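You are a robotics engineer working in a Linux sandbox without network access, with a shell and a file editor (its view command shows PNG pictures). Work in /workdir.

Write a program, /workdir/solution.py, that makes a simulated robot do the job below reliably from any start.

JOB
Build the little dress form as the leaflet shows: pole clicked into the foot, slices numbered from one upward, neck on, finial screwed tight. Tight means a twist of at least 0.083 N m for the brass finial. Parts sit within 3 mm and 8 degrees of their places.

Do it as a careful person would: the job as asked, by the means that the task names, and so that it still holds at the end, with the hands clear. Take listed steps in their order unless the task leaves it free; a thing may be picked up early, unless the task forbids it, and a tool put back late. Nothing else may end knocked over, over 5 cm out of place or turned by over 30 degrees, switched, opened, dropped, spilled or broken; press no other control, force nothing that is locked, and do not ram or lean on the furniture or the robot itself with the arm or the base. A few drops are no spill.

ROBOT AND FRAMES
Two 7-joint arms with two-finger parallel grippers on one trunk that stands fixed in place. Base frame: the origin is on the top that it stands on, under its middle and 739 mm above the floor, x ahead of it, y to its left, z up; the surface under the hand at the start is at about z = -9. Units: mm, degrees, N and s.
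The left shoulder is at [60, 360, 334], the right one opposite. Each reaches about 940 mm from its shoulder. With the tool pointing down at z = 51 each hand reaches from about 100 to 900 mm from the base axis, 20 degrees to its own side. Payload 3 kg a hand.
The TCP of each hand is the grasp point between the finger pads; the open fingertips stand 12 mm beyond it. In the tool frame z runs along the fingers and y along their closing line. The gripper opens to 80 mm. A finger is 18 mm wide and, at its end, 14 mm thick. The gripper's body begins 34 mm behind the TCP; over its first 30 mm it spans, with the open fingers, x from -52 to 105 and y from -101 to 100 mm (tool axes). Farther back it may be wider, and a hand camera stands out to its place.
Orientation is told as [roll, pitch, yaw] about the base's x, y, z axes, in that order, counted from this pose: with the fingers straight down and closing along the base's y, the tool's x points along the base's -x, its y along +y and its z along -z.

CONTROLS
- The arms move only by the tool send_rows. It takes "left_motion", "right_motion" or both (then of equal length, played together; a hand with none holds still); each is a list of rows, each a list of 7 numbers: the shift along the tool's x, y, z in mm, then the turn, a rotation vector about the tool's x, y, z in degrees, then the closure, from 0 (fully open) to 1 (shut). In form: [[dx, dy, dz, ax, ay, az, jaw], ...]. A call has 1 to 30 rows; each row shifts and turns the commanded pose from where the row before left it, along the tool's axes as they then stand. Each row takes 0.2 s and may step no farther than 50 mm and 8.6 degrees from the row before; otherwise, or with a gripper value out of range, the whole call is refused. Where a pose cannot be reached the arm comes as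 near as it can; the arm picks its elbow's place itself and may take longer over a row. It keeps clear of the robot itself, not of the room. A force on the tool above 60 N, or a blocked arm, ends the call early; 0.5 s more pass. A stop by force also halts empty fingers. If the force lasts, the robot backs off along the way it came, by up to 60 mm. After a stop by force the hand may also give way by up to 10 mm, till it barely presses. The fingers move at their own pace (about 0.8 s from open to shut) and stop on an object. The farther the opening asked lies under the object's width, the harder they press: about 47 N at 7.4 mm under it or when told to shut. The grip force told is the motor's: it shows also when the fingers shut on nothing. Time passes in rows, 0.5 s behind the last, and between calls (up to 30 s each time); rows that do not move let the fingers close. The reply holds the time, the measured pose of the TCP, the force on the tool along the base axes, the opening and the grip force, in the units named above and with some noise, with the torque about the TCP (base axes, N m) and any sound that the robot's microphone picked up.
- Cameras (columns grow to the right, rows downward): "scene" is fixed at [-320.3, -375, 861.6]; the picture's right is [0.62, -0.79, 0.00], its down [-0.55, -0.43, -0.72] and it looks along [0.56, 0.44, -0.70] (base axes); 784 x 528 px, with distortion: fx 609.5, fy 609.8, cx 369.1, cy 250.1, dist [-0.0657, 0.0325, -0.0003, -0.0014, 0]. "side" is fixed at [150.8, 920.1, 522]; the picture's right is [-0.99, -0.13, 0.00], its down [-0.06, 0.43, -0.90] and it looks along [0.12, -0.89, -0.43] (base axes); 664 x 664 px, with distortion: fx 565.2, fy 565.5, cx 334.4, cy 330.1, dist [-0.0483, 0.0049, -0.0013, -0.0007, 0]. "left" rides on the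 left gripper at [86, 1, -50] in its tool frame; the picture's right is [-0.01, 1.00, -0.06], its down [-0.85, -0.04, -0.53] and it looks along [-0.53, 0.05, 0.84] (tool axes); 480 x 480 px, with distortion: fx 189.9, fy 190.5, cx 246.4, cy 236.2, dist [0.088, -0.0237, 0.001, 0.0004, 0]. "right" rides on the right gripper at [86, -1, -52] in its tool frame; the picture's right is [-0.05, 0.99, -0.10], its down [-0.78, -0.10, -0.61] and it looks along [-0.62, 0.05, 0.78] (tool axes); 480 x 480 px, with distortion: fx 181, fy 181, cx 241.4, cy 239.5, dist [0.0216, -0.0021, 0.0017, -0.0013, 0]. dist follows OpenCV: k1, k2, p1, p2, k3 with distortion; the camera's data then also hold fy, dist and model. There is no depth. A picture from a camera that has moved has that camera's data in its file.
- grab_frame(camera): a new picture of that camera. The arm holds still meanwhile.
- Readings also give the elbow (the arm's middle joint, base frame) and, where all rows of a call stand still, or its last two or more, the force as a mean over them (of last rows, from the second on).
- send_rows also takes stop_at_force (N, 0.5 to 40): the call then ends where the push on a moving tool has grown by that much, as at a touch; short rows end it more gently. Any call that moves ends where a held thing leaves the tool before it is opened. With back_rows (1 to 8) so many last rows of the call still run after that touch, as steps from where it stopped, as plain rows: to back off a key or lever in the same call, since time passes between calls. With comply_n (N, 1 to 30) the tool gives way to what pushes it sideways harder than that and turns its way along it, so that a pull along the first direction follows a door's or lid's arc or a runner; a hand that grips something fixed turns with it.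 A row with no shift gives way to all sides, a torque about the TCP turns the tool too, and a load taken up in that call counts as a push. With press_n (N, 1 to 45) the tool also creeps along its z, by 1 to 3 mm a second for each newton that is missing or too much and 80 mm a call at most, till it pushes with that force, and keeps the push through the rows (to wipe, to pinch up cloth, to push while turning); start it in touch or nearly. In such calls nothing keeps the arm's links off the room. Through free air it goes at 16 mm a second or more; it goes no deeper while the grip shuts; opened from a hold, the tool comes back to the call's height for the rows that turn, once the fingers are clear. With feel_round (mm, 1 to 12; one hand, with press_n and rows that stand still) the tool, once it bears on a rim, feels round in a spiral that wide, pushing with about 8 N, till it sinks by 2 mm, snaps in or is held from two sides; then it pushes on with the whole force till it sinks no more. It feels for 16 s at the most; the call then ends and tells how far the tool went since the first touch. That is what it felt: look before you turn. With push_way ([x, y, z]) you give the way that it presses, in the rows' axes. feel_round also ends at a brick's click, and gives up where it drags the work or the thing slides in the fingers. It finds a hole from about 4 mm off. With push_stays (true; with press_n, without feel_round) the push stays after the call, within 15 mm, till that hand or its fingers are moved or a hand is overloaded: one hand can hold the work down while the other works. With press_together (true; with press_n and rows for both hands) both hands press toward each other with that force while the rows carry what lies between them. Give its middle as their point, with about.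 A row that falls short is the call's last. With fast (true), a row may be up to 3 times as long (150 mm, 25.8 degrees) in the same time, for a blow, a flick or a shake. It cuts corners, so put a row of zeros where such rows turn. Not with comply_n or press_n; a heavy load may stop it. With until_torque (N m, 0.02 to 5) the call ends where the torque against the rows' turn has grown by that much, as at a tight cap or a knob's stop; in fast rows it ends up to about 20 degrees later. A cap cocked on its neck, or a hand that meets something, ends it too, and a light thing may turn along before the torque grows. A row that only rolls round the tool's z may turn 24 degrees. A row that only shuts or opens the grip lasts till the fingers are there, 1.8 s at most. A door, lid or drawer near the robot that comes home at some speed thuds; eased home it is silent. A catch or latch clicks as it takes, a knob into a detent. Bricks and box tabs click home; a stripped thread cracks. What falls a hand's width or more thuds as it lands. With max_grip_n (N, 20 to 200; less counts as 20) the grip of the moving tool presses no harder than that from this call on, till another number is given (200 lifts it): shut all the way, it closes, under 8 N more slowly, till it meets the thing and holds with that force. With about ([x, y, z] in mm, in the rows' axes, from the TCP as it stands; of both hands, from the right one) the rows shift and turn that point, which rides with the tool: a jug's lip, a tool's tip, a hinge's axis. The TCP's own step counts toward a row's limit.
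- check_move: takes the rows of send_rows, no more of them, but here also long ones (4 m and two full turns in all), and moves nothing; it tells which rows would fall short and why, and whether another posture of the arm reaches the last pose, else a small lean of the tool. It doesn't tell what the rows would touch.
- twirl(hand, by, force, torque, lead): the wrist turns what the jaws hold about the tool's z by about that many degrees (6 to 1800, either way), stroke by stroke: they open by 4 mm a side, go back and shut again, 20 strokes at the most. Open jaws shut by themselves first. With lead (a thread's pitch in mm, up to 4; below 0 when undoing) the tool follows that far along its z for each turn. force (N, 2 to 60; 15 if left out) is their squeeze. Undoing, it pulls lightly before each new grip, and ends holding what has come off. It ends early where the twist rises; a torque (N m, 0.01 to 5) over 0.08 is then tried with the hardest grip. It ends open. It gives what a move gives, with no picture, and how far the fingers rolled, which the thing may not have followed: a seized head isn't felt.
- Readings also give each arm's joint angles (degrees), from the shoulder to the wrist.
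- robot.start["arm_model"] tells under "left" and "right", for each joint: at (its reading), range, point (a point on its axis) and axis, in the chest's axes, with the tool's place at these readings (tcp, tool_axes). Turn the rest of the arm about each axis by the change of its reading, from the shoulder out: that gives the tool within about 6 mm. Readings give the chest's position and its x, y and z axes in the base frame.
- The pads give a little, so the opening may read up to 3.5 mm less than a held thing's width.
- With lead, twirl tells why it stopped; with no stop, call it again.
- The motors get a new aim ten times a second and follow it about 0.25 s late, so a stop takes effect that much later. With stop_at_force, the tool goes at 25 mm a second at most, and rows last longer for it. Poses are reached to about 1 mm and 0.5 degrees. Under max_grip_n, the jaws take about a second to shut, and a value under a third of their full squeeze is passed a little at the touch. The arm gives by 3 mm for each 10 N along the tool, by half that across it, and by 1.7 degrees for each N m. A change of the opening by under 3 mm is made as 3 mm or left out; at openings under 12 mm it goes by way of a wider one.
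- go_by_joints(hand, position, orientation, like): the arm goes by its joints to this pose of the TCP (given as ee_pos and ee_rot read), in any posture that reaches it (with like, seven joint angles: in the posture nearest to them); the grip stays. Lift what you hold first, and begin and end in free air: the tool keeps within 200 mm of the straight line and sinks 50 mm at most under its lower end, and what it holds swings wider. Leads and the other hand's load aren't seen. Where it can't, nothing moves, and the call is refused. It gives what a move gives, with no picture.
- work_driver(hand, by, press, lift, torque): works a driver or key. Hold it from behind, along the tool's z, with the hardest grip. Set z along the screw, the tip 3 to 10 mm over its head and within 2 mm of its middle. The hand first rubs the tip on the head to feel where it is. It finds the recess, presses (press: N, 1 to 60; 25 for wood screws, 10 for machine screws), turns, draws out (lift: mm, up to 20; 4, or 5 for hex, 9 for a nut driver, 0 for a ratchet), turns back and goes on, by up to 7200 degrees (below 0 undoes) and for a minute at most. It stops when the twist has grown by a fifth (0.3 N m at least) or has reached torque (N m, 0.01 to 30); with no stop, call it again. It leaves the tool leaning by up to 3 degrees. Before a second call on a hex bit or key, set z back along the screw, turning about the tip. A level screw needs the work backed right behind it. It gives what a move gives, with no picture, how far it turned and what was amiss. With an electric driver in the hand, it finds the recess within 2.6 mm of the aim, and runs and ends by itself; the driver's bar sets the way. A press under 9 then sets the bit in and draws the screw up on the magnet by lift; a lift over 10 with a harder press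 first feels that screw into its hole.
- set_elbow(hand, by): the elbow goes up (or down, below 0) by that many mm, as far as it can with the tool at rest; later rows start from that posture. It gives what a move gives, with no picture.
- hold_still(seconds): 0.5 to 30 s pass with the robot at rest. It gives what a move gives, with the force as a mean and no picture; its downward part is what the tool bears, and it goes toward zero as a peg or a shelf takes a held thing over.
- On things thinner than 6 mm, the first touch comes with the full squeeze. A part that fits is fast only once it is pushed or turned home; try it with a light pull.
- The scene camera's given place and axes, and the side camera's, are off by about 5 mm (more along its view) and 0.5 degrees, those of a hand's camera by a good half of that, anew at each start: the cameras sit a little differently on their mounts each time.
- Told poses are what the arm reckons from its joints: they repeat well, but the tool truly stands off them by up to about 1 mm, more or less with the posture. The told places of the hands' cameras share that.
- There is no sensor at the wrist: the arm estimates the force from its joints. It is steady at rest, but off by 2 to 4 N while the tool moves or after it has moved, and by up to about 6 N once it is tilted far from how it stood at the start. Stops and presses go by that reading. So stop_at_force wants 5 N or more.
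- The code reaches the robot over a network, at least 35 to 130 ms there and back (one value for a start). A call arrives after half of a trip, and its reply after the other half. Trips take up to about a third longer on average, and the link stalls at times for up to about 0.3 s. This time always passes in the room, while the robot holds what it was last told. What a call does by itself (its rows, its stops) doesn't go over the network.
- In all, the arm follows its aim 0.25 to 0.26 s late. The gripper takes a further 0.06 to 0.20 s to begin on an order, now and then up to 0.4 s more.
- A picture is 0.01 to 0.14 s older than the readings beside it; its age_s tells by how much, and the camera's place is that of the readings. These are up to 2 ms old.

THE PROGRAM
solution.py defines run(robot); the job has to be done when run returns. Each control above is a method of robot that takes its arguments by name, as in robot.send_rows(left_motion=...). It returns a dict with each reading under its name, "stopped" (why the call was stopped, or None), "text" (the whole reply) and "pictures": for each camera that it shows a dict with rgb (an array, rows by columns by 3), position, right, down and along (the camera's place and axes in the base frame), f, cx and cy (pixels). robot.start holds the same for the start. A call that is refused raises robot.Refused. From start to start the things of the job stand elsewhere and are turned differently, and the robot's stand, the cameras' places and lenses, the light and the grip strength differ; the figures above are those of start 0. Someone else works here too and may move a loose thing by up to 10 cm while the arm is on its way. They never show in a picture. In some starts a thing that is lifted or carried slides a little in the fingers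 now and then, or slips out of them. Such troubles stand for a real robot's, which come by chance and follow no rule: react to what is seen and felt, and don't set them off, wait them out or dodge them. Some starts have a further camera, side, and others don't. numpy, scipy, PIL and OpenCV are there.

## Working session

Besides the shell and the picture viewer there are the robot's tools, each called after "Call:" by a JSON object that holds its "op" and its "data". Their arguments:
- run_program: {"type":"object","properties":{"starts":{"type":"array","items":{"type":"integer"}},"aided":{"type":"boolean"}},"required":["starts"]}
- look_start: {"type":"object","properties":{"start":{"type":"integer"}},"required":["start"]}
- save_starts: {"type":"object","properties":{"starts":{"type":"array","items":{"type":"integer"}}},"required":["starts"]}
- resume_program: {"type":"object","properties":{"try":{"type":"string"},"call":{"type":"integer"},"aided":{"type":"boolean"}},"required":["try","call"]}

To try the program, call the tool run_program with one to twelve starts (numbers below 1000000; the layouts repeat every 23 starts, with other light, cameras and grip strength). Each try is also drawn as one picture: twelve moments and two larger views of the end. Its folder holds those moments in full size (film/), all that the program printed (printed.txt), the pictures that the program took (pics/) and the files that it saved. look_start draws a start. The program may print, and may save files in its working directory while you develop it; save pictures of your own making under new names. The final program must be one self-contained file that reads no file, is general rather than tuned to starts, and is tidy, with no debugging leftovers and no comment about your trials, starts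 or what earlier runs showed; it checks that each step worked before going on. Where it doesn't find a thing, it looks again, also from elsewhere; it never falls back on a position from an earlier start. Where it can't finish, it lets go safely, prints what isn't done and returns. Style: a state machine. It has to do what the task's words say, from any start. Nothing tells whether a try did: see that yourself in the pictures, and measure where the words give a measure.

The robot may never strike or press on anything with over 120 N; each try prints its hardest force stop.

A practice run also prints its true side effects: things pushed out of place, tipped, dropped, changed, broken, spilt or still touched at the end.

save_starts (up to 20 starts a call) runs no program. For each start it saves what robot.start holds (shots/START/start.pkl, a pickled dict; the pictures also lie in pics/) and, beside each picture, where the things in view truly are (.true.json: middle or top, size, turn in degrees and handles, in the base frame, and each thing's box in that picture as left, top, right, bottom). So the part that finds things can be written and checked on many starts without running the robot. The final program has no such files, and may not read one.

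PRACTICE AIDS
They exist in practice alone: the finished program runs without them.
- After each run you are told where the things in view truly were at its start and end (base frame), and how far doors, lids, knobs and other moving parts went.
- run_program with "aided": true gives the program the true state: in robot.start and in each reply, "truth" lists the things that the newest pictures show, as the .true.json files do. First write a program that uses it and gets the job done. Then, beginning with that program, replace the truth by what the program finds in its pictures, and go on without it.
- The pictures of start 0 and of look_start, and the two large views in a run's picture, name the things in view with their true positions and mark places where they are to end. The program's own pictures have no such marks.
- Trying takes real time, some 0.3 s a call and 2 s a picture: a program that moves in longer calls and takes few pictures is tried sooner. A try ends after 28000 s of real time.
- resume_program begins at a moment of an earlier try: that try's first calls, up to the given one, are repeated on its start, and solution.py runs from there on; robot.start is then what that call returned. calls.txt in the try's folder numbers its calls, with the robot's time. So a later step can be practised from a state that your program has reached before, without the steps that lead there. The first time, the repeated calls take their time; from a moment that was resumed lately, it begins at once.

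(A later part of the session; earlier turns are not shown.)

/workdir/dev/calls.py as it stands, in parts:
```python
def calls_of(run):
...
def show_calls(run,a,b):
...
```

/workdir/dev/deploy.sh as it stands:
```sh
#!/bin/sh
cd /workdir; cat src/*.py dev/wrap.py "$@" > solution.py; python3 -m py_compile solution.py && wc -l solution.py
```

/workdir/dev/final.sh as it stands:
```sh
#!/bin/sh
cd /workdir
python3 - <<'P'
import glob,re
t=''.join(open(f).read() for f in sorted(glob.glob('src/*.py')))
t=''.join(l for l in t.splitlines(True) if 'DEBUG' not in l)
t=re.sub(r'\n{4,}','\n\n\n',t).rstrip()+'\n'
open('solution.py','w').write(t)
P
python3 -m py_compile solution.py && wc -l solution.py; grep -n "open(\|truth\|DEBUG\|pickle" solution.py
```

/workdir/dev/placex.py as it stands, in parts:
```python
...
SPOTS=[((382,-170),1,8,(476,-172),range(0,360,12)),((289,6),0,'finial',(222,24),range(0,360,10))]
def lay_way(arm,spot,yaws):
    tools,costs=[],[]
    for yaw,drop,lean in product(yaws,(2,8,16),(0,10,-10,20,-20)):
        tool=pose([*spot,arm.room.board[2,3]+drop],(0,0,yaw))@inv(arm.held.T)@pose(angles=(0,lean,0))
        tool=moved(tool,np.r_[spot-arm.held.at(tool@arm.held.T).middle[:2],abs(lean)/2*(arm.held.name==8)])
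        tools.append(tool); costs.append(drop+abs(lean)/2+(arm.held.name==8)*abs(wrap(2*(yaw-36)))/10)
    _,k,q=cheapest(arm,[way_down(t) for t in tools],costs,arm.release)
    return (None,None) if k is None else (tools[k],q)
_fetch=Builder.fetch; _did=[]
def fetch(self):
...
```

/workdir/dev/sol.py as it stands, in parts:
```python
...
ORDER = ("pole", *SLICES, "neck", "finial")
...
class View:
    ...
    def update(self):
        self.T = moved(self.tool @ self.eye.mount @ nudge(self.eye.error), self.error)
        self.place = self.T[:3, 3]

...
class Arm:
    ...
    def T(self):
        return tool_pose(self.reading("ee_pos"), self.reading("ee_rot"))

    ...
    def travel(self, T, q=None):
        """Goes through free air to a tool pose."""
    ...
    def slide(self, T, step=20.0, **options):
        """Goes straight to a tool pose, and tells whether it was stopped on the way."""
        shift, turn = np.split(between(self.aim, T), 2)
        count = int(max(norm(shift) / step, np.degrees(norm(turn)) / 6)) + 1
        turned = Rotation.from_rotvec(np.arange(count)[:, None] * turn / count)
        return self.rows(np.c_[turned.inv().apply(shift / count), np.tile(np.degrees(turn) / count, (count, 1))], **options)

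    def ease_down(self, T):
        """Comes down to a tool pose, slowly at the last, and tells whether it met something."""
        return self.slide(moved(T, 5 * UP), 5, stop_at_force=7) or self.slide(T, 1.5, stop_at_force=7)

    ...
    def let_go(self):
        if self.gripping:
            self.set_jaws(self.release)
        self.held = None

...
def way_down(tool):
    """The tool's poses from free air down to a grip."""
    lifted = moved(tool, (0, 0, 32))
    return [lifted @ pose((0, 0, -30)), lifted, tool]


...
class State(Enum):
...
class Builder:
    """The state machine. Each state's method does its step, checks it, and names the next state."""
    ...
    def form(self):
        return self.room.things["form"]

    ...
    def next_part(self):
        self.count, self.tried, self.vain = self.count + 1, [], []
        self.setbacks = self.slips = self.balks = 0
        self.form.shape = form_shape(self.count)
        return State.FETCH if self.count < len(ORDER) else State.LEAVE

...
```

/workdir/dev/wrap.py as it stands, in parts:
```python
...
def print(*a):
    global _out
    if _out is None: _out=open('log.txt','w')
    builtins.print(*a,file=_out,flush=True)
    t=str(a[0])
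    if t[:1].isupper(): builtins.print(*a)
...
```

```bash
cd /workdir && python3 - <<'E'
s=open('dev/placex.py').read()
s=s[:s.index('_fetch=Builder.fetch')]
s+='''_fetch=Builder.fetch; _line=Builder.line_up; _job={}
def fetch(self):
    for foot,when,name,spot,yaws in SPOTS:
        if not _job and self.count==when and norm(self.form.T[:2,3]-foot)<6:
            _job.update(order=list(ORDER),spot=spot,yaws=yaws,on=True); Builder.part=property(lambda s:name); break
    return _fetch(self)
def line_up(self):
    if not _job.get('on'): return _line(self)
    arm=self.arm; tool,q=lay_way(arm,_job['spot'],_job['yaws'])
    if tool is None: return State.SET_DOWN
    free,lifted,down=way_down(tool)
    arm.travel(free,q); arm.slide(lifted,5); arm.ease_down(down); arm.let_go(); arm.slide(lifted); arm.slide(free)
    print('Dropped (placed)',self.part)
    _job['on']=False; Builder.part=property(lambda s:ORDER[s.count]); self.count-=1; self.next_part()
    return State.SURVEY
Builder.fetch=fetch; Builder.line_up=line_up
'''
open('dev/placex.py','w').write(s)
E
dev/deploy.sh dev/placex.py
```

```text
2229 solution.py
```

Call:
{"op": "run_program", "data": {"starts": [1159,1163], "aided": true}}

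```text
start 1159: the program ran to its end; ended at 1226 s after 698 calls; force stops 0; side effects: none; picture: runs/099_start1159/film.png
truly, at the start (base frame, mm): iron foot middle [382.0, -170.0, 26.0], turned -93.0 degrees; number one slice middle [446.0, 27.0, 6.0], turned 91.0 degrees; number two slice middle [265.0, -166.0, 6.0], turned 117.0 degrees; number three slice middle [229.0, 67.0, 6.0], turned 104.0 degrees; number four slice middle [383.0, 218.0, 1.0], turned -24.0 degrees; number five slice middle [381.0, -287.0, 6.0], turned -14.0 degrees; number six slice middle [369.0, -36.0, 6.0], turned -115.0 degrees; number seven slice middle [406.0, -413.0, 6.0], turned -3.0 degrees; number eight slice middle [559.0, -432.0, 5.0], turned 19.0 degrees; wooden neck middle [453.0, 104.0, 7.0], turned 129.0 degrees; flat pole middle [476.0, -249.0, 86.0], turned -86.0 degrees; brass finial middle [281.0, 173.0, 11.0], turned -40.0 degrees; leaflet middle [636.0, -98.0, 126.0], turned -84.0 degrees; blue work board middle [375.0, -156.0, 8.0], turned -84.0 degrees
truly, at the end (base frame, mm): iron foot middle [383.0, -170.0, 26.0], turned -107.0 degrees; number one slice middle [382.0, -170.0, 61.0], turned 75.0 degrees; number two slice middle [383.0, -170.0, 76.0], turned 75.0 degrees; number three slice middle [383.0, -170.0, 91.0], turned 71.0 degrees; number four slice middle [383.0, -170.0, 106.0], turned -106.0 degrees; number five slice middle [382.0, -170.0, 120.0], turned 74.0 degrees; number six slice middle [382.0, -170.0, 135.0], turned -106.0 degrees; number seven slice middle [383.0, -170.0, 150.0], turned 75.0 degrees; number eight slice middle [383.0, -169.0, 166.0], turned 74.0 degrees; wooden neck middle [383.0, -169.0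, 182.0], turned -104.0 degrees; flat pole middle [383.0, -170.0, 116.0], turned -106.0 degrees; brass finial middle [383.0, -170.0, 206.0], turned 174.0 degrees
truly, parts that move: brown carton right top flap turns from 90 (shut) to 0 (open) degrees: -0 at the start, -0 to -0 on the way, -0 at the end; brown carton right wall turns from 90 (shut) to 0 (open) degrees: 2 at the start, 2 to 2 on the way, 2 at the end; brown carton back top flap turns from 90 (shut) to 0 (open) degrees: 0 at the start, 0 to 0 on the way, 0 at the end
LOWER: the pole did not go onto the form
LINE_UP: the right arm was stopped on its way: stopped (right hand): the held thing left the tool; the commanded pose is now the measured one
DRAG: the fingertips did not come down on slice 8
Dropped (placed) 8
LOWER: slice 3 did not go onto the form
The finial has taken a twist of at least 0.17 N m.
The dress form is built.

start 1163: the program ran to its end; ended at 1900 s after 978 calls; force stops 0; side effects: none; picture: runs/099_start1163/film.png
truly, at the start (base frame, mm): iron foot middle [289.0, 6.0, 32.0], turned -179.0 degrees; number one slice middle [376.0, -186.0, 11.0], turned -156.0 degrees; number two slice middle [370.0, 328.0, 11.0], turned 165.0 degrees; number three slice middle [162.0, -4.0, 11.0], turned 179.0 degrees; number four slice middle [447.0, 188.0, 11.0], turned -167.0 degrees; number five slice middle [226.0, 352.0, 11.0], turned 132.0 degrees; number six slice middle [165.0, -146.0, 11.0], turned -124.0 degrees; number seven slice middle [320.0, 178.0, 11.0], turned 100.0 degrees; number eight slice middle [400.0, -312.0, 11.0], turned 73.0 degrees; wooden neck middle [300.0, 277.0, 12.0], turned 12.0 degrees; flat pole middle [393.0, -96.0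, 96.0], turned 81.0 degrees; brass finial middle [463.0, 338.0, 18.0], turned -42.0 degrees; leaflet middle [592.0, 19.0, 130.0], turned -98.0 degrees; blue work board middle [316.0, 27.0, 13.0], turned -99.0 degrees
truly, at the end (base frame, mm): iron foot middle [289.0, 6.0, 32.0], turned -179.0 degrees; number one slice middle [289.0, 6.0, 69.0], turned 179.0 degrees; number two slice middle [289.0, 6.0, 85.0], turned -179.0 degrees; number three slice middle [289.0, 6.0, 101.0], turned -179.0 degrees; number four slice middle [290.0, 6.0, 117.0], turned -179.0 degrees; number five slice middle [290.0, 6.0, 132.0], turned 180.0 degrees; number six slice middle [290.0, 6.0, 148.0], turned -178.0 degrees; number seven slice middle [289.0, 6.0, 164.0], turned 2.0 degrees; number eight slice middle [290.0, 6.0, 180.0], turned -178.0 degrees; wooden neck middle [289.0, 6.0, 197.0], turned 2.0 degrees; flat pole middle [289.0, 6.0, 128.0], turned -179.0 degrees; brass finial middle [221.0, 24.0, 18.0], turned -69.0 degrees
Dropped (placed) finial
FETCH: slice 3 did not come up
FETCH: slice 3 did not come up
FETCH: slice 3 did not come up
Not done: the finial
```

```bash
cd /workdir && cp dev/keep/final_w15a.py solution.py; for s in 1159 1163; do echo $s; grep -h "^drag\|^set_down\|Dropped" runs/099_start$s/log.txt | cut -c1-100; done
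```

```text
1159
drag 1 call 139 pic 27 t 223.4
Dropped (placed) 8
set_down 8 call 459 pic 97 t 827.1
1163
Dropped (placed) finial
set_down 8 call 289 pic 62 t 475.4
drag finial call 339 pic 71 t 554.3
drag finial call 373 pic 82 t 616.0
drag finial call 408 pic 93 t 687.8
drag finial call 443 pic 104 t 759.2
drag finial call 477 pic 114 t 832.7
drag finial call 512 pic 125 t 907.9
drag finial call 547 pic 136 t 980.4
drag finial call 582 pic 147 t 1050.5
drag finial call 616 pic 157 t 1129.7
drag finial call 651 pic 168 t 1201.7
drag finial call 686 pic 179 t 1279.1
drag finial call 721 pic 190 t 1354.5
drag finial call 755 pic 200 t 1429.7
drag finial call 790 pic 211 t 1500.2
drag finial call 825 pic 222 t 1570.2
drag finial call 860 pic 233 t 1641.8
drag finial call 894 pic 243 t 1715.0
drag finial call 929 pic 254 t 1786.8
drag finial call 964 pic 265 t 1862.1
```

```bash
cd /workdir && timeout 500 ./py <<'E'
run='099_start1163'; C=calls_of(run); show_calls(run,340,349); show_calls(run,375,384)
for i in range(340,349):
    if 'press_n' in C[i][1]: print([l[:300] for l in C[i][2]['text'].split('\n') if not l.startswith(('left_','right_','chest','clock'))])
run='099_start1159'; C=calls_of(run); show_calls(run,140,147)
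E
grep -n -B3 -A8 "^drag 1 call 139" runs/099_start1159/log.txt | cut -c1-130
```

```text
340 drag send_r r (3, [0.0, 0.0, 0.0, 0.0, 0.0, 0.0], 1.0) {'max_grip_n': 20} [288.0, 5.3, 255.2] [0.0, -0.8, -177.9] F [-0.3, 0.3, 0.5] Tz -0.08 w 0.0   t 558.7
341 drag go_by_ r   [209.9, 50.5, 193.2] [-0.3, 47.8, 99.6] F [0.2, -2.1, 1.7] Tz -0.05 w 0.0   t 562.2
342 drag go_by_ r   [209.4, 50.3, 84.0] [-0.2, 48.0, 99.7] F [-0.8, -1.7, 1.6] Tz 0.17 w 0.0   t 563.3
343 drag send_r r (2, [0.0, 0.0, 30.0, 0.0, -0.0, 0.0], 1.0)  [213.4, 28.4, 63.5] [-0.2, 47.8, 99.7] F [0.0, -2.0, 2.9] Tz 0.05 w 0.0   t 564.2
344 drag send_r r (7, [-25.3, 0.0, 22.8, 0.0, -0.0, 0.0], 1.0) {'stop_at_force': 7} [214.0, 28.5, 47.1] [-0.2, 47.8, 99.7] F [-0.7, -0.2, 4.4] Tz 0.03 w 0.0 stopped in row 5 (right hand):  t 565.9
345 drag send_r r (17, [-14.0, 45.4, -15.6, 0.0, -0.0, 0.0], 1.0) {'press_n': 9, 'push_way': [-0.7408045962867501, 0.0023447424257552196, 0.671716496971291]} [165.2, 40.5, 30.0] [-0.2, 47.8, 99.7] F [0.9, -1.2, 2.5] Tz 0.03 w 0.0   t 569.8
346 recover hold_s r  {'seconds': 1} [165.3, 40.5, 30.0] [-0.2, 47.8, 99.7] F [0.9, -1.1, 2.5] Tz 0.03 w 0.0   t 571.4
347 recover send_r r (2, [29.6, -0.1, -26.9, 0.0, -0.0, 0.0], 1.0)  [165.1, 39.8, 69.8] [-0.1, 47.7, 99.8] F [-1.1, -1.4, 1.8] Tz 0.13 w 0.0   t 572.3
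348 recover send_r r (3, [0.0, 0.0, 0.0, 0.0, 0.0, 0.0], 0.12) {'max_grip_n': 200} [165.2, 39.9, 69.8] [-0.2, 48.0, 99.7] F [0.3, -2.0, 0.8] Tz 0.02 w 69.4   t 574.1
349 recover pic {'camera': 'right'}
375 drag send_r r (3, [0.0, 0.0, 0.0, 0.0, 0.0, 0.0], 1.0) {'max_grip_n': 20} [480.0, -350.3, 449.7] [0.0, 0.1, 0.0] F [-0.4, 0.9, 0.4] Tz -0.12 w 0.0   t 633.1
376 drag go_by_ r   [248.1, 35.2, 263.2] [-0.3, 48.1, 100.0] F [0.3, -2.2, 1.4] Tz -0.04 w 0.0   t 636.0
377 drag go_by_ r   [209.3, 50.0, 83.1] [-0.4, 48.2, 99.8] F [0.3, -0.2, 1.3] Tz -0.1 w 0.0   t 637.3
378 drag send_r r (2, [-0.0, -0.0, 30.0, 0.0, -0.0, 0.0], 1.0)  [213.6, 28.3, 63.1] [-0.3, 48.0, 99.8] F [0.6, -1.9, 2.2] Tz 0.04 w 0.0   t 638.2
379 drag send_r r (7, [-25.3, 0.0, 22.8, 0.0, -0.0, 0.0], 1.0) {'stop_at_force': 7} [213.6, 28.0, 47.4] [-0.3, 48.0, 99.8] F [0.2, -2.4, 2.8] Tz -0.15 w 0.0 stopped in row 5 (right hand):  t 639.8
380 drag send_r r (17, [-14.0, 45.3, -15.8, 0.0, 0.0, -0.0], 1.0) {'press_n': 9, 'push_way': [-0.7431448254773942, 0.0035035436533907838, 0.669121434082067]} [164.0, 40.1, 29.2] [-0.3, 48.0, 99.9] F [-0.7, -1.8, 1.7] Tz 0.23 w 0.0   t 643.8
381 recover hold_s r  {'seconds': 1} [164.2, 40.1, 29.3] [-0.3, 48.0, 99.9] F [-0.8, -1.8, 1.7] Tz 0.23 w 0.0   t 645.3
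382 recover send_r r (3, [29.7, -0.1, -26.8, 0.0, 0.0, -0.0], 1.0)  [164.7, 39.7, 69.6] [-0.3, 48.0, 99.9] F [-0.2, -1.5, 2.7] Tz 0.0 w 0.0   t 646.5
383 recover send_r r (3, [0.0, 0.0, 0.0, 0.0, 0.0, 0.0], 0.12) {'max_grip_n': 200} [164.8, 39.8, 69.5] [-0.3, 48.0, 99.9] F [-0.3, -1.4, 2.8] Tz 0.0 w 69.7   t 648.2
384 recover pic {'camera': 'right'}
["right joints allow a turn about the tool's z of: [140.0, -230.0]"]
140 drag go_by_ l   [480.1, 350.2, 449.5] [-0.1, 0.2, 0.2] F [0.7, 0.9, 1.7] Tz -0.13 w 80.0   t 254.5
141 drag send_r r (3, [0.0, 0.0, 0.0, 0.0, 0.0, 0.0], 1.0) {'max_grip_n': 20} [479.9, -350.3, 449.6] [0.0, 0.1, 0.2] F [1.9, -2.4, -0.5] Tz 0.17 w 0.0   t 260.5
142 drag go_by_ r   [539.9, -333.9, 75.2] [-0.1, 47.9, -140.2] F [-0.2, 0.5, 1.1] Tz 0.25 w 0.0   t 264.3
143 drag send_r r (2, [-0.0, -0.0, 30.0, -0.0, 0.0, 0.0], 1.0)  [557.3, -319.8, 55.0] [-0.1, 47.9, -140.0] F [0.1, 2.1, -1.2] Tz 0.4 w 0.0   t 265.3
144 drag send_r r (7, [-25.3, 0.0, 22.8, -0.0, 0.0, 0.0], 1.0) {'stop_at_force': 7} [558.1, -319.9, 48.4] [-0.1, 47.9, -140.1] F [-0.5, 1.7, -0.8] Tz 0.29 w 0.0 stopped in row 4 (right hand):  t 266.7
145 recover hold_s r  {'seconds': 1} [558.1, -320.0, 48.6] [-0.1, 47.9, -140.1] F [-0.5, 1.6, -0.8] Tz 0.29 w 0.0   t 268.3
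146 recover send_r r (3, [29.7, -0.0, -26.8, -0.0, 0.0, -0.0], 1.0)  [557.5, -319.8, 88.7] [-0.1, 47.9, -140.1] F [0.5, 1.7, 1.1] Tz 0.16 w 0.0   t 269.6
147 recover send_r r (3, [0.0, 0.0, 0.0, 0.0, 0.0, 0.0], 0.12) {'max_grip_n': 200} [557.5, -319.7, 88.4] [-0.1, 47.9, -140.1] F [0.0, 1.7, 1.1] Tz 0.13 w 69.5   t 271.4
86-   eyes [array([ 4.21,  1.06, -2.56]), array([-1.63, -0.13,  2.51])] scale 1.003 cpu 26 {'finial': 17, 8: 165}
87-   err mean [ 0.72 -0.13 -1.13] max [10.61  0.57 12.27]
88-fetch 1 call 139 pic 27 t 223.4
89:drag 1 call 139 pic 27 t 223.4
90-   ! 144 send_rows ['stopped in row 4 (right hand): the force on the tool changed by as much as was asked; the ']
91-DRAG: the fingertips did not come down on slice 8
92-recover 1 call 144 pic 27 t 266.7
93-   recognise 8 0.12
94-survey 1 call 148 pic 28 t 271.4
95-   slice 1 [0.91 0.71 0.42]
96-   slice 3 [0.91 0.54 0.46]
97-   slice 7 [0.95 0.92 0.86]
```

```bash
cd /workdir && dev/final.sh; awk '{ if (length($0) > 130) print FNR }' solution.py; wc solution.py; md5sum solution.py dev/keep/final_w15a.py; diff dev/keep/final_w15a.py solution.py
```

```text
2125 solution.py
  2125  13428 106769 solution.py
d53025a5fccd0205bb80302e3bdc23ba  solution.py
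30c7ba82b7170e1e9311fe9ba168c0fa  dev/keep/final_w15a.py
1355a1356
>         tools = self.chain.forward(nodes)
1357c1358
<             low = self.chain.forward(nodes)[:, 2, 3] < 165
---
>             low = tools[:, 2, 3] < 165
1374a1376,1377
>                 if self.held and breadth < 2 and abs(tilt_of(tools[a]) - tilt_of(tools[b])) > 30:
>                     least += 22 * np.sin(np.pi * share)  # a hand that tips its load over is given a wider berth
1587a1591,1595
> def folded_up(q):
>     """Whether in each posture the elbow is fully bent and the wrist turned over: the arm cannot unfold so with a load."""
>     return (np.abs(q[:, 3]) > 164) & (np.abs(q[:, 4]) > 115)
> 
> 
1640a1649
>         totals[folded_up(q[:, 0])] = np.inf
1667,1668c1676,1677
< def way_out(room, body):
<     """The shift that takes a part farthest into the open, without running it into anything or making it roll."""
---
> def ways_out(room, body):
>     """The shifts that take a part farthest into the open, without running it into anything or making it roll; the best first."""
1673c1682,1683
<     return shifts[np.argmax(space + inward + 7 * np.minimum(squeeze, 1).sum(0) + (shifts @ body.T[:3, 2]) ** 2 / 20)]
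---
>     merits = space + inward + 7 * np.minimum(squeeze, 1).sum(0) + (shifts @ body.T[:3, 2]) ** 2 / 20
>     return shifts[np.argsort(-merits)[:8]]
1678,1689c1688,1700
<     shift, ways, costs = way_out(room, body), [], []
<     for ahead in (0, 0.15, 0.3):
<         plumb = body.middle + ahead * shift + np.outer(span(50, 0.5), UP)
<         for top, pitch, yaw in product(plumb[body.gap(plumb) < -4][-1:] + 4 * UP, span(48, 16), range(0, 360, 20)):
<             tool = tool_pose(top, (0, pitch, yaw)) @ pose((9 * np.sign(pitch), 0, -12))
<             ways.append([*way_down(tool), moved(tool, shift)])
<             costs.append(abs(pitch) / 16 + 5 * ahead)
<     choices = [(*cheapest(arm, ways, costs, 0, [body.name], arm.other.park_q), arm) for arm in arms]
<     _, k, q, arm = min(choices, key=lambda choice: choice[0])
<     if k is None or body.middle[2] > room.board[2, 3] + 45:
<         raise Trouble(f"no hand can get at {title(body.name)}")
<     return arm, q, ways[k]
---
>     for shift in ways_out(room, body) if body.middle[2] < room.board[2, 3] + 45 else []:
>         ways, costs = [], []
>         for ahead in (0, 0.15, 0.3):
>             plumb = body.middle + ahead * shift + np.outer(span(50, 0.5), UP)
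>             for top, pitch, yaw in product(plumb[body.gap(plumb) < -4][-1:] + 4 * UP, span(48, 16), range(0, 360, 20)):
>                 tool = tool_pose(top, (0, pitch, yaw)) @ pose((9 * np.sign(pitch), 0, -12))
>                 ways.append([*way_down(tool), moved(tool, shift)])
>                 costs.append(abs(pitch) / 16 + 5 * ahead)
>         choices = [(*cheapest(arm, ways, costs, 0, [body.name], arm.other.park_q), arm) for arm in arms]
>         _, k, q, arm = min(choices, key=lambda choice: choice[0])
>         if k is not None:
>             return arm, q, ways[k]
>     raise Trouble(f"no hand can get at {title(body.name)}")
1780a1792
>     TURNS = (3, 3, 1, 1)  # attempts with each hold, from the surest on, before a part is dragged elsewhere
1794a1807
>         self.vain = []         # the holds with which it did not come up from where it lies
1826c1839
<         self.count, self.tried = self.count + 1, []
---
>         self.count, self.tried, self.vain = self.count + 1, [], []
1873c1886
<         """The kinds of hold for a part, the surest first. One that has just been used twice in vain comes last."""
---
>         """The kinds of hold for a part that have a turn left, the surest first."""
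1877c1890
<         return sorted(holds, key=lambda hold: [grip.hold for grip in self.tried[-2:]] == [hold] * 2)
---
>         return [hold for hold, turns in zip(holds, self.TURNS) if self.vain.count(hold) < turns]
1893a1907
>         self.vain.append(grip.hold)
1908a1923
>         self.vain = []
1913c1928
<         body, self.balks = self.room.things[self.part], 0
---
>         body, self.balks, self.vain = self.room.things[self.part], 0, []
2087c2102,2103
<             return State.LINE_UP if self.setbacks % 3 else State.SET_DOWN
---
>             if arm.gripping:
>                 return State.LINE_UP if self.setbacks % 3 else State.SET_DOWN
```

```bash
cd /workdir && cp solution.py dev/keep/final_w15b.py && cp dev/keep/final_w15a.py solution.py && md5sum solution.py && ls; ls -ldt --time-style=full-iso */ | head -5; d=$(ls -d tries runs 2>/dev/null | head -1); ls -lt --time-style=full-iso $d | head -50
```

```text
30c7ba82b7170e1e9311fe9ba168c0fa  solution.py
__pycache__
dev
pics
py
runs
shots
solution.py
src
start0
tr.py
drwxr-xr-x   2 agent agent  4096 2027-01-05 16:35:02.227128779 +0000 __pycache__/
drwxr-xr-x 320 agent agent 12288 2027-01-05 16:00:59.887183229 +0000 runs/
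drwxr-xr-x   2 agent agent  4096 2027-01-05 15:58:03.047175771 +0000 pics/
drwxr-xr-x   3 agent agent  4096 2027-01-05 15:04:13.599039558 +0000 dev/
drwxr-xr-x  42 agent agent  4096 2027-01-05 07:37:35.513909259 +0000 shots/
total 1272
drwxr-xr-x 4 agent agent 4096 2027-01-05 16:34:12.027267254 +0000 099_start1163
drwxr-xr-x 4 agent agent 4096 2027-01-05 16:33:17.127264939 +0000 099_start1159
drwxr-xr-x 4 agent agent 4096 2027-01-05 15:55:32.479169420 +0000 098_start1163
drwxr-xr-x 4 agent agent 4096 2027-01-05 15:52:46.307162411 +0000 098_start1159
drwxr-xr-x 4 agent agent 4096 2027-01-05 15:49:08.119153208 +0000 098_start1175
drwxr-xr-x 4 agent agent 4096 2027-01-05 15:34:06.779115191 +0000 097_start1163
drwxr-xr-x 4 agent agent 4096 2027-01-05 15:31:10.991107777 +0000 097_start1173
drwxr-xr-x 4 agent agent 4096 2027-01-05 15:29:41.127103986 +0000 097_start1159
drwxr-xr-x 4 agent agent 4096 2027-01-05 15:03:03.419036598 +0000 096_start1161
drwxr-xr-x 4 agent agent 4096 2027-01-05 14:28:13.730948458 +0000 095_start1161
drwxr-xr-x 4 agent agent 4096 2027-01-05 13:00:23.774726180 +0000 094_start1163
drwxr-xr-x 4 agent agent 4096 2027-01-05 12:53:52.378709672 +0000 094_start1156
drwxr-xr-x 4 agent agent 4096 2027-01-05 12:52:05.854705179 +0000 094_start1159
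drwxr-xr-x 4 agent agent 4096 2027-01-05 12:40:14.706675184 +0000 094_start1161
drwxr-xr-x 3 agent agent 4096 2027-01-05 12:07:11.714591544 +0000 093_start1179
drwxr-xr-x 3 agent agent 4096 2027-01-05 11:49:41.650547254 +0000 092_start1171
drwxr-xr-x 3 agent agent 4096 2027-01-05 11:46:53.810540175 +0000 091_start1171
drwxr-xr-x 4 agent agent 4096 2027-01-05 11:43:14.630530931 +0000 090_start1173
drwxr-xr-x 4 agent agent 4096 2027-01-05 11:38:55.586520005 +0000 090_start1179
drwxr-xr-x 4 agent agent 4096 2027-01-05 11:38:50.654519797 +0000 090_start1171
drwxr-xr-x 4 agent agent 4096 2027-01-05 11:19:49.054471646 +0000 089_start1173
drwxr-xr-x 4 agent agent 4096 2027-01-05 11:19:47.654471587 +0000 089_start1178
drwxr-xr-x 4 agent agent 4096 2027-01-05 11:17:39.690466189 +0000 089_start1170
drwxr-xr-x 4 agent agent 4096 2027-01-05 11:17:01.222464567 +0000 089_start1177
drwxr-xr-x 4 agent agent 4096 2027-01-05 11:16:40.258463683 +0000 089_start1168
drwxr-xr-x 4 agent agent 4096 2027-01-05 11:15:46.138461400 +0000 089_start1172
drwxr-xr-x 4 agent agent 4096 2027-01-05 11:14:30.854458225 +0000 089_start1179
drwxr-xr-x 4 agent agent 4096 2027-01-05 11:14:25.314457991 +0000 089_start1171
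drwxr-xr-x 4 agent agent 4096 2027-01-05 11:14:03.170457057 +0000 089_start1176
drwxr-xr-x 4 agent agent 4096 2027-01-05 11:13:16.334455081 +0000 089_start1174
drwxr-xr-x 4 agent agent 4096 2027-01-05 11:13:11.810454891 +0000 089_start1175
drwxr-xr-x 4 agent agent 4096 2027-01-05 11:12:47.378453860 +0000 089_start1169
drwxr-xr-x 4 agent agent 4096 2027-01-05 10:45:39.006385178 +0000 088_start1155
drwxr-xr-x 4 agent agent 4096 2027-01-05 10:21:33.354324203 +0000 087_start1155
drwxr-xr-x 4 agent agent 4096 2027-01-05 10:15:09.694308021 +0000 087_start1161
drwxr-xr-x 4 agent agent 4096 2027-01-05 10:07:47.058289351 +0000 087_start1158
drwxr-xr-x 4 agent agent 4096 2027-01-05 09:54:20.718255341 +0000 087_start1159
drwxr-xr-x 4 agent agent 4096 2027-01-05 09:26:19.558184433 +0000 086_start1157
drwxr-xr-x 4 agent agent 4096 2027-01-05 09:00:14.486118420 +0000 085_start1160
drwxr-xr-x 4 agent agent 4096 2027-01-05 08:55:15.910105827 +0000 085_start1157
drwxr-xr-x 4 agent agent 4096 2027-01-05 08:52:03.538097713 +0000 085_start1165
drwxr-xr-x 4 agent agent 4096 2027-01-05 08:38:13.146062689 +0000 085_start1162
drwxr-xr-x 4 agent agent 4096 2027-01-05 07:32:23.657896106 +0000 083_start1160
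drwxr-xr-x 4 agent agent 4096 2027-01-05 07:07:34.549833298 +0000 083_start1155
drwxr-xr-x 4 agent agent 4096 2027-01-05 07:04:15.413824898 +0000 083_start1156
drwxr-xr-x 4 agent agent 4096 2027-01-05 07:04:09.869824665 +0000 083_start1158
drwxr-xr-x 4 agent agent 4096 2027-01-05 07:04:05.649824487 +0000 083_start1166
drwxr-xr-x 4 agent agent 4096 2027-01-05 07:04:03.581824399 +0000 083_start1164
drwxr-xr-x 4 agent agent 4096 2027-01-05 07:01:21.837817577 +0000 083_start1161
```

Call:
{"op": "run_program", "data": {"starts": [1180]}}

```text
start 1180: the program ran to its end; ended at 656 s after 370 calls; force stops 0; side effects: none; picture: runs/100_start1180/film.png
truly, at the start (base frame, mm): iron foot middle [307.0, 40.0, 26.0], turned -170.0 degrees; number one slice middle [276.0, 342.0, 5.0], turned 60.0 degrees; number two slice middle [208.0, 218.0, 4.0], turned -52.0 degrees; number three slice middle [179.0, -4.0, 3.0], turned 53.0 degrees; number four slice middle [460.0, 181.0, 5.0], turned -128.0 degrees; number five slice middle [345.0, 195.0, 5.0], turned 109.0 degrees; number six slice middle [286.0, -239.0, 5.0], turned 53.0 degrees; number seven slice middle [430.0, 83.0, 5.0], turned 13.0 degrees; number eight slice middle [462.0, -284.0, 5.0], turned -9.0 degrees; wooden neck middle [349.0, 286.0, 6.0], turned 134.0 degrees; flat pole middle [428.0, -97.0, 90.0], turned 84.0 degrees; brass finial middle [492.0, 289.0, 12.0], turned 50.0 degrees; leaflet middle [609.0, -12.0, 124.0], turned -97.0 degrees; blue work board middle [346.0, 23.0, 7.0], turned -96.0 degrees
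truly, at the end (base frame, mm): iron foot middle [307.0, 40.0, 26.0], turned -170.0 degrees; number one slice middle [307.0, 40.0, 63.0], turned 10.0 degrees; number two slice middle [307.0, 40.0, 79.0], turned -170.0 degrees; number three slice middle [307.0, 40.0, 95.0], turned 9.0 degrees; number four slice middle [308.0, 41.0, 110.0], turned -169.0 degrees; number five slice middle [307.0, 41.0, 126.0], turned -169.0 degrees; number six slice middle [308.0, 41.0, 142.0], turned -170.0 degrees; number seven slice middle [308.0, 41.0, 158.0], turned 10.0 degrees; number eight slice middle [308.0, 41.0, 174.0], turned 10.0 degrees; wooden neck middle [308.0, 40.0, 191.0], turned -170.0 degrees; flat pole middle [307.0, 40.0, 122.0], turned -170.0 degrees; brass finial middle [307.0, 40.0, 217.0], turned -98.0 degrees
The finial has taken a twist of at least 0.17 N m.
The dress form is built.
```

```bash
cd /workdir && cat runs/100_start1180/printed.txt | tail -20; cp dev/keep/final_w15b.py solution.py && md5sum solution.py && python3 -c "import ast;ast.parse(open('solution.py').read())" && grep -n -i -E "truth|open\(|pickle|imwrite|debug" solution.py | head
```

```text
The finial has taken a twist of at least 0.17 N m.
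The dress form is built.
d53025a5fccd0205bb80302e3bdc23ba  solution.py
```

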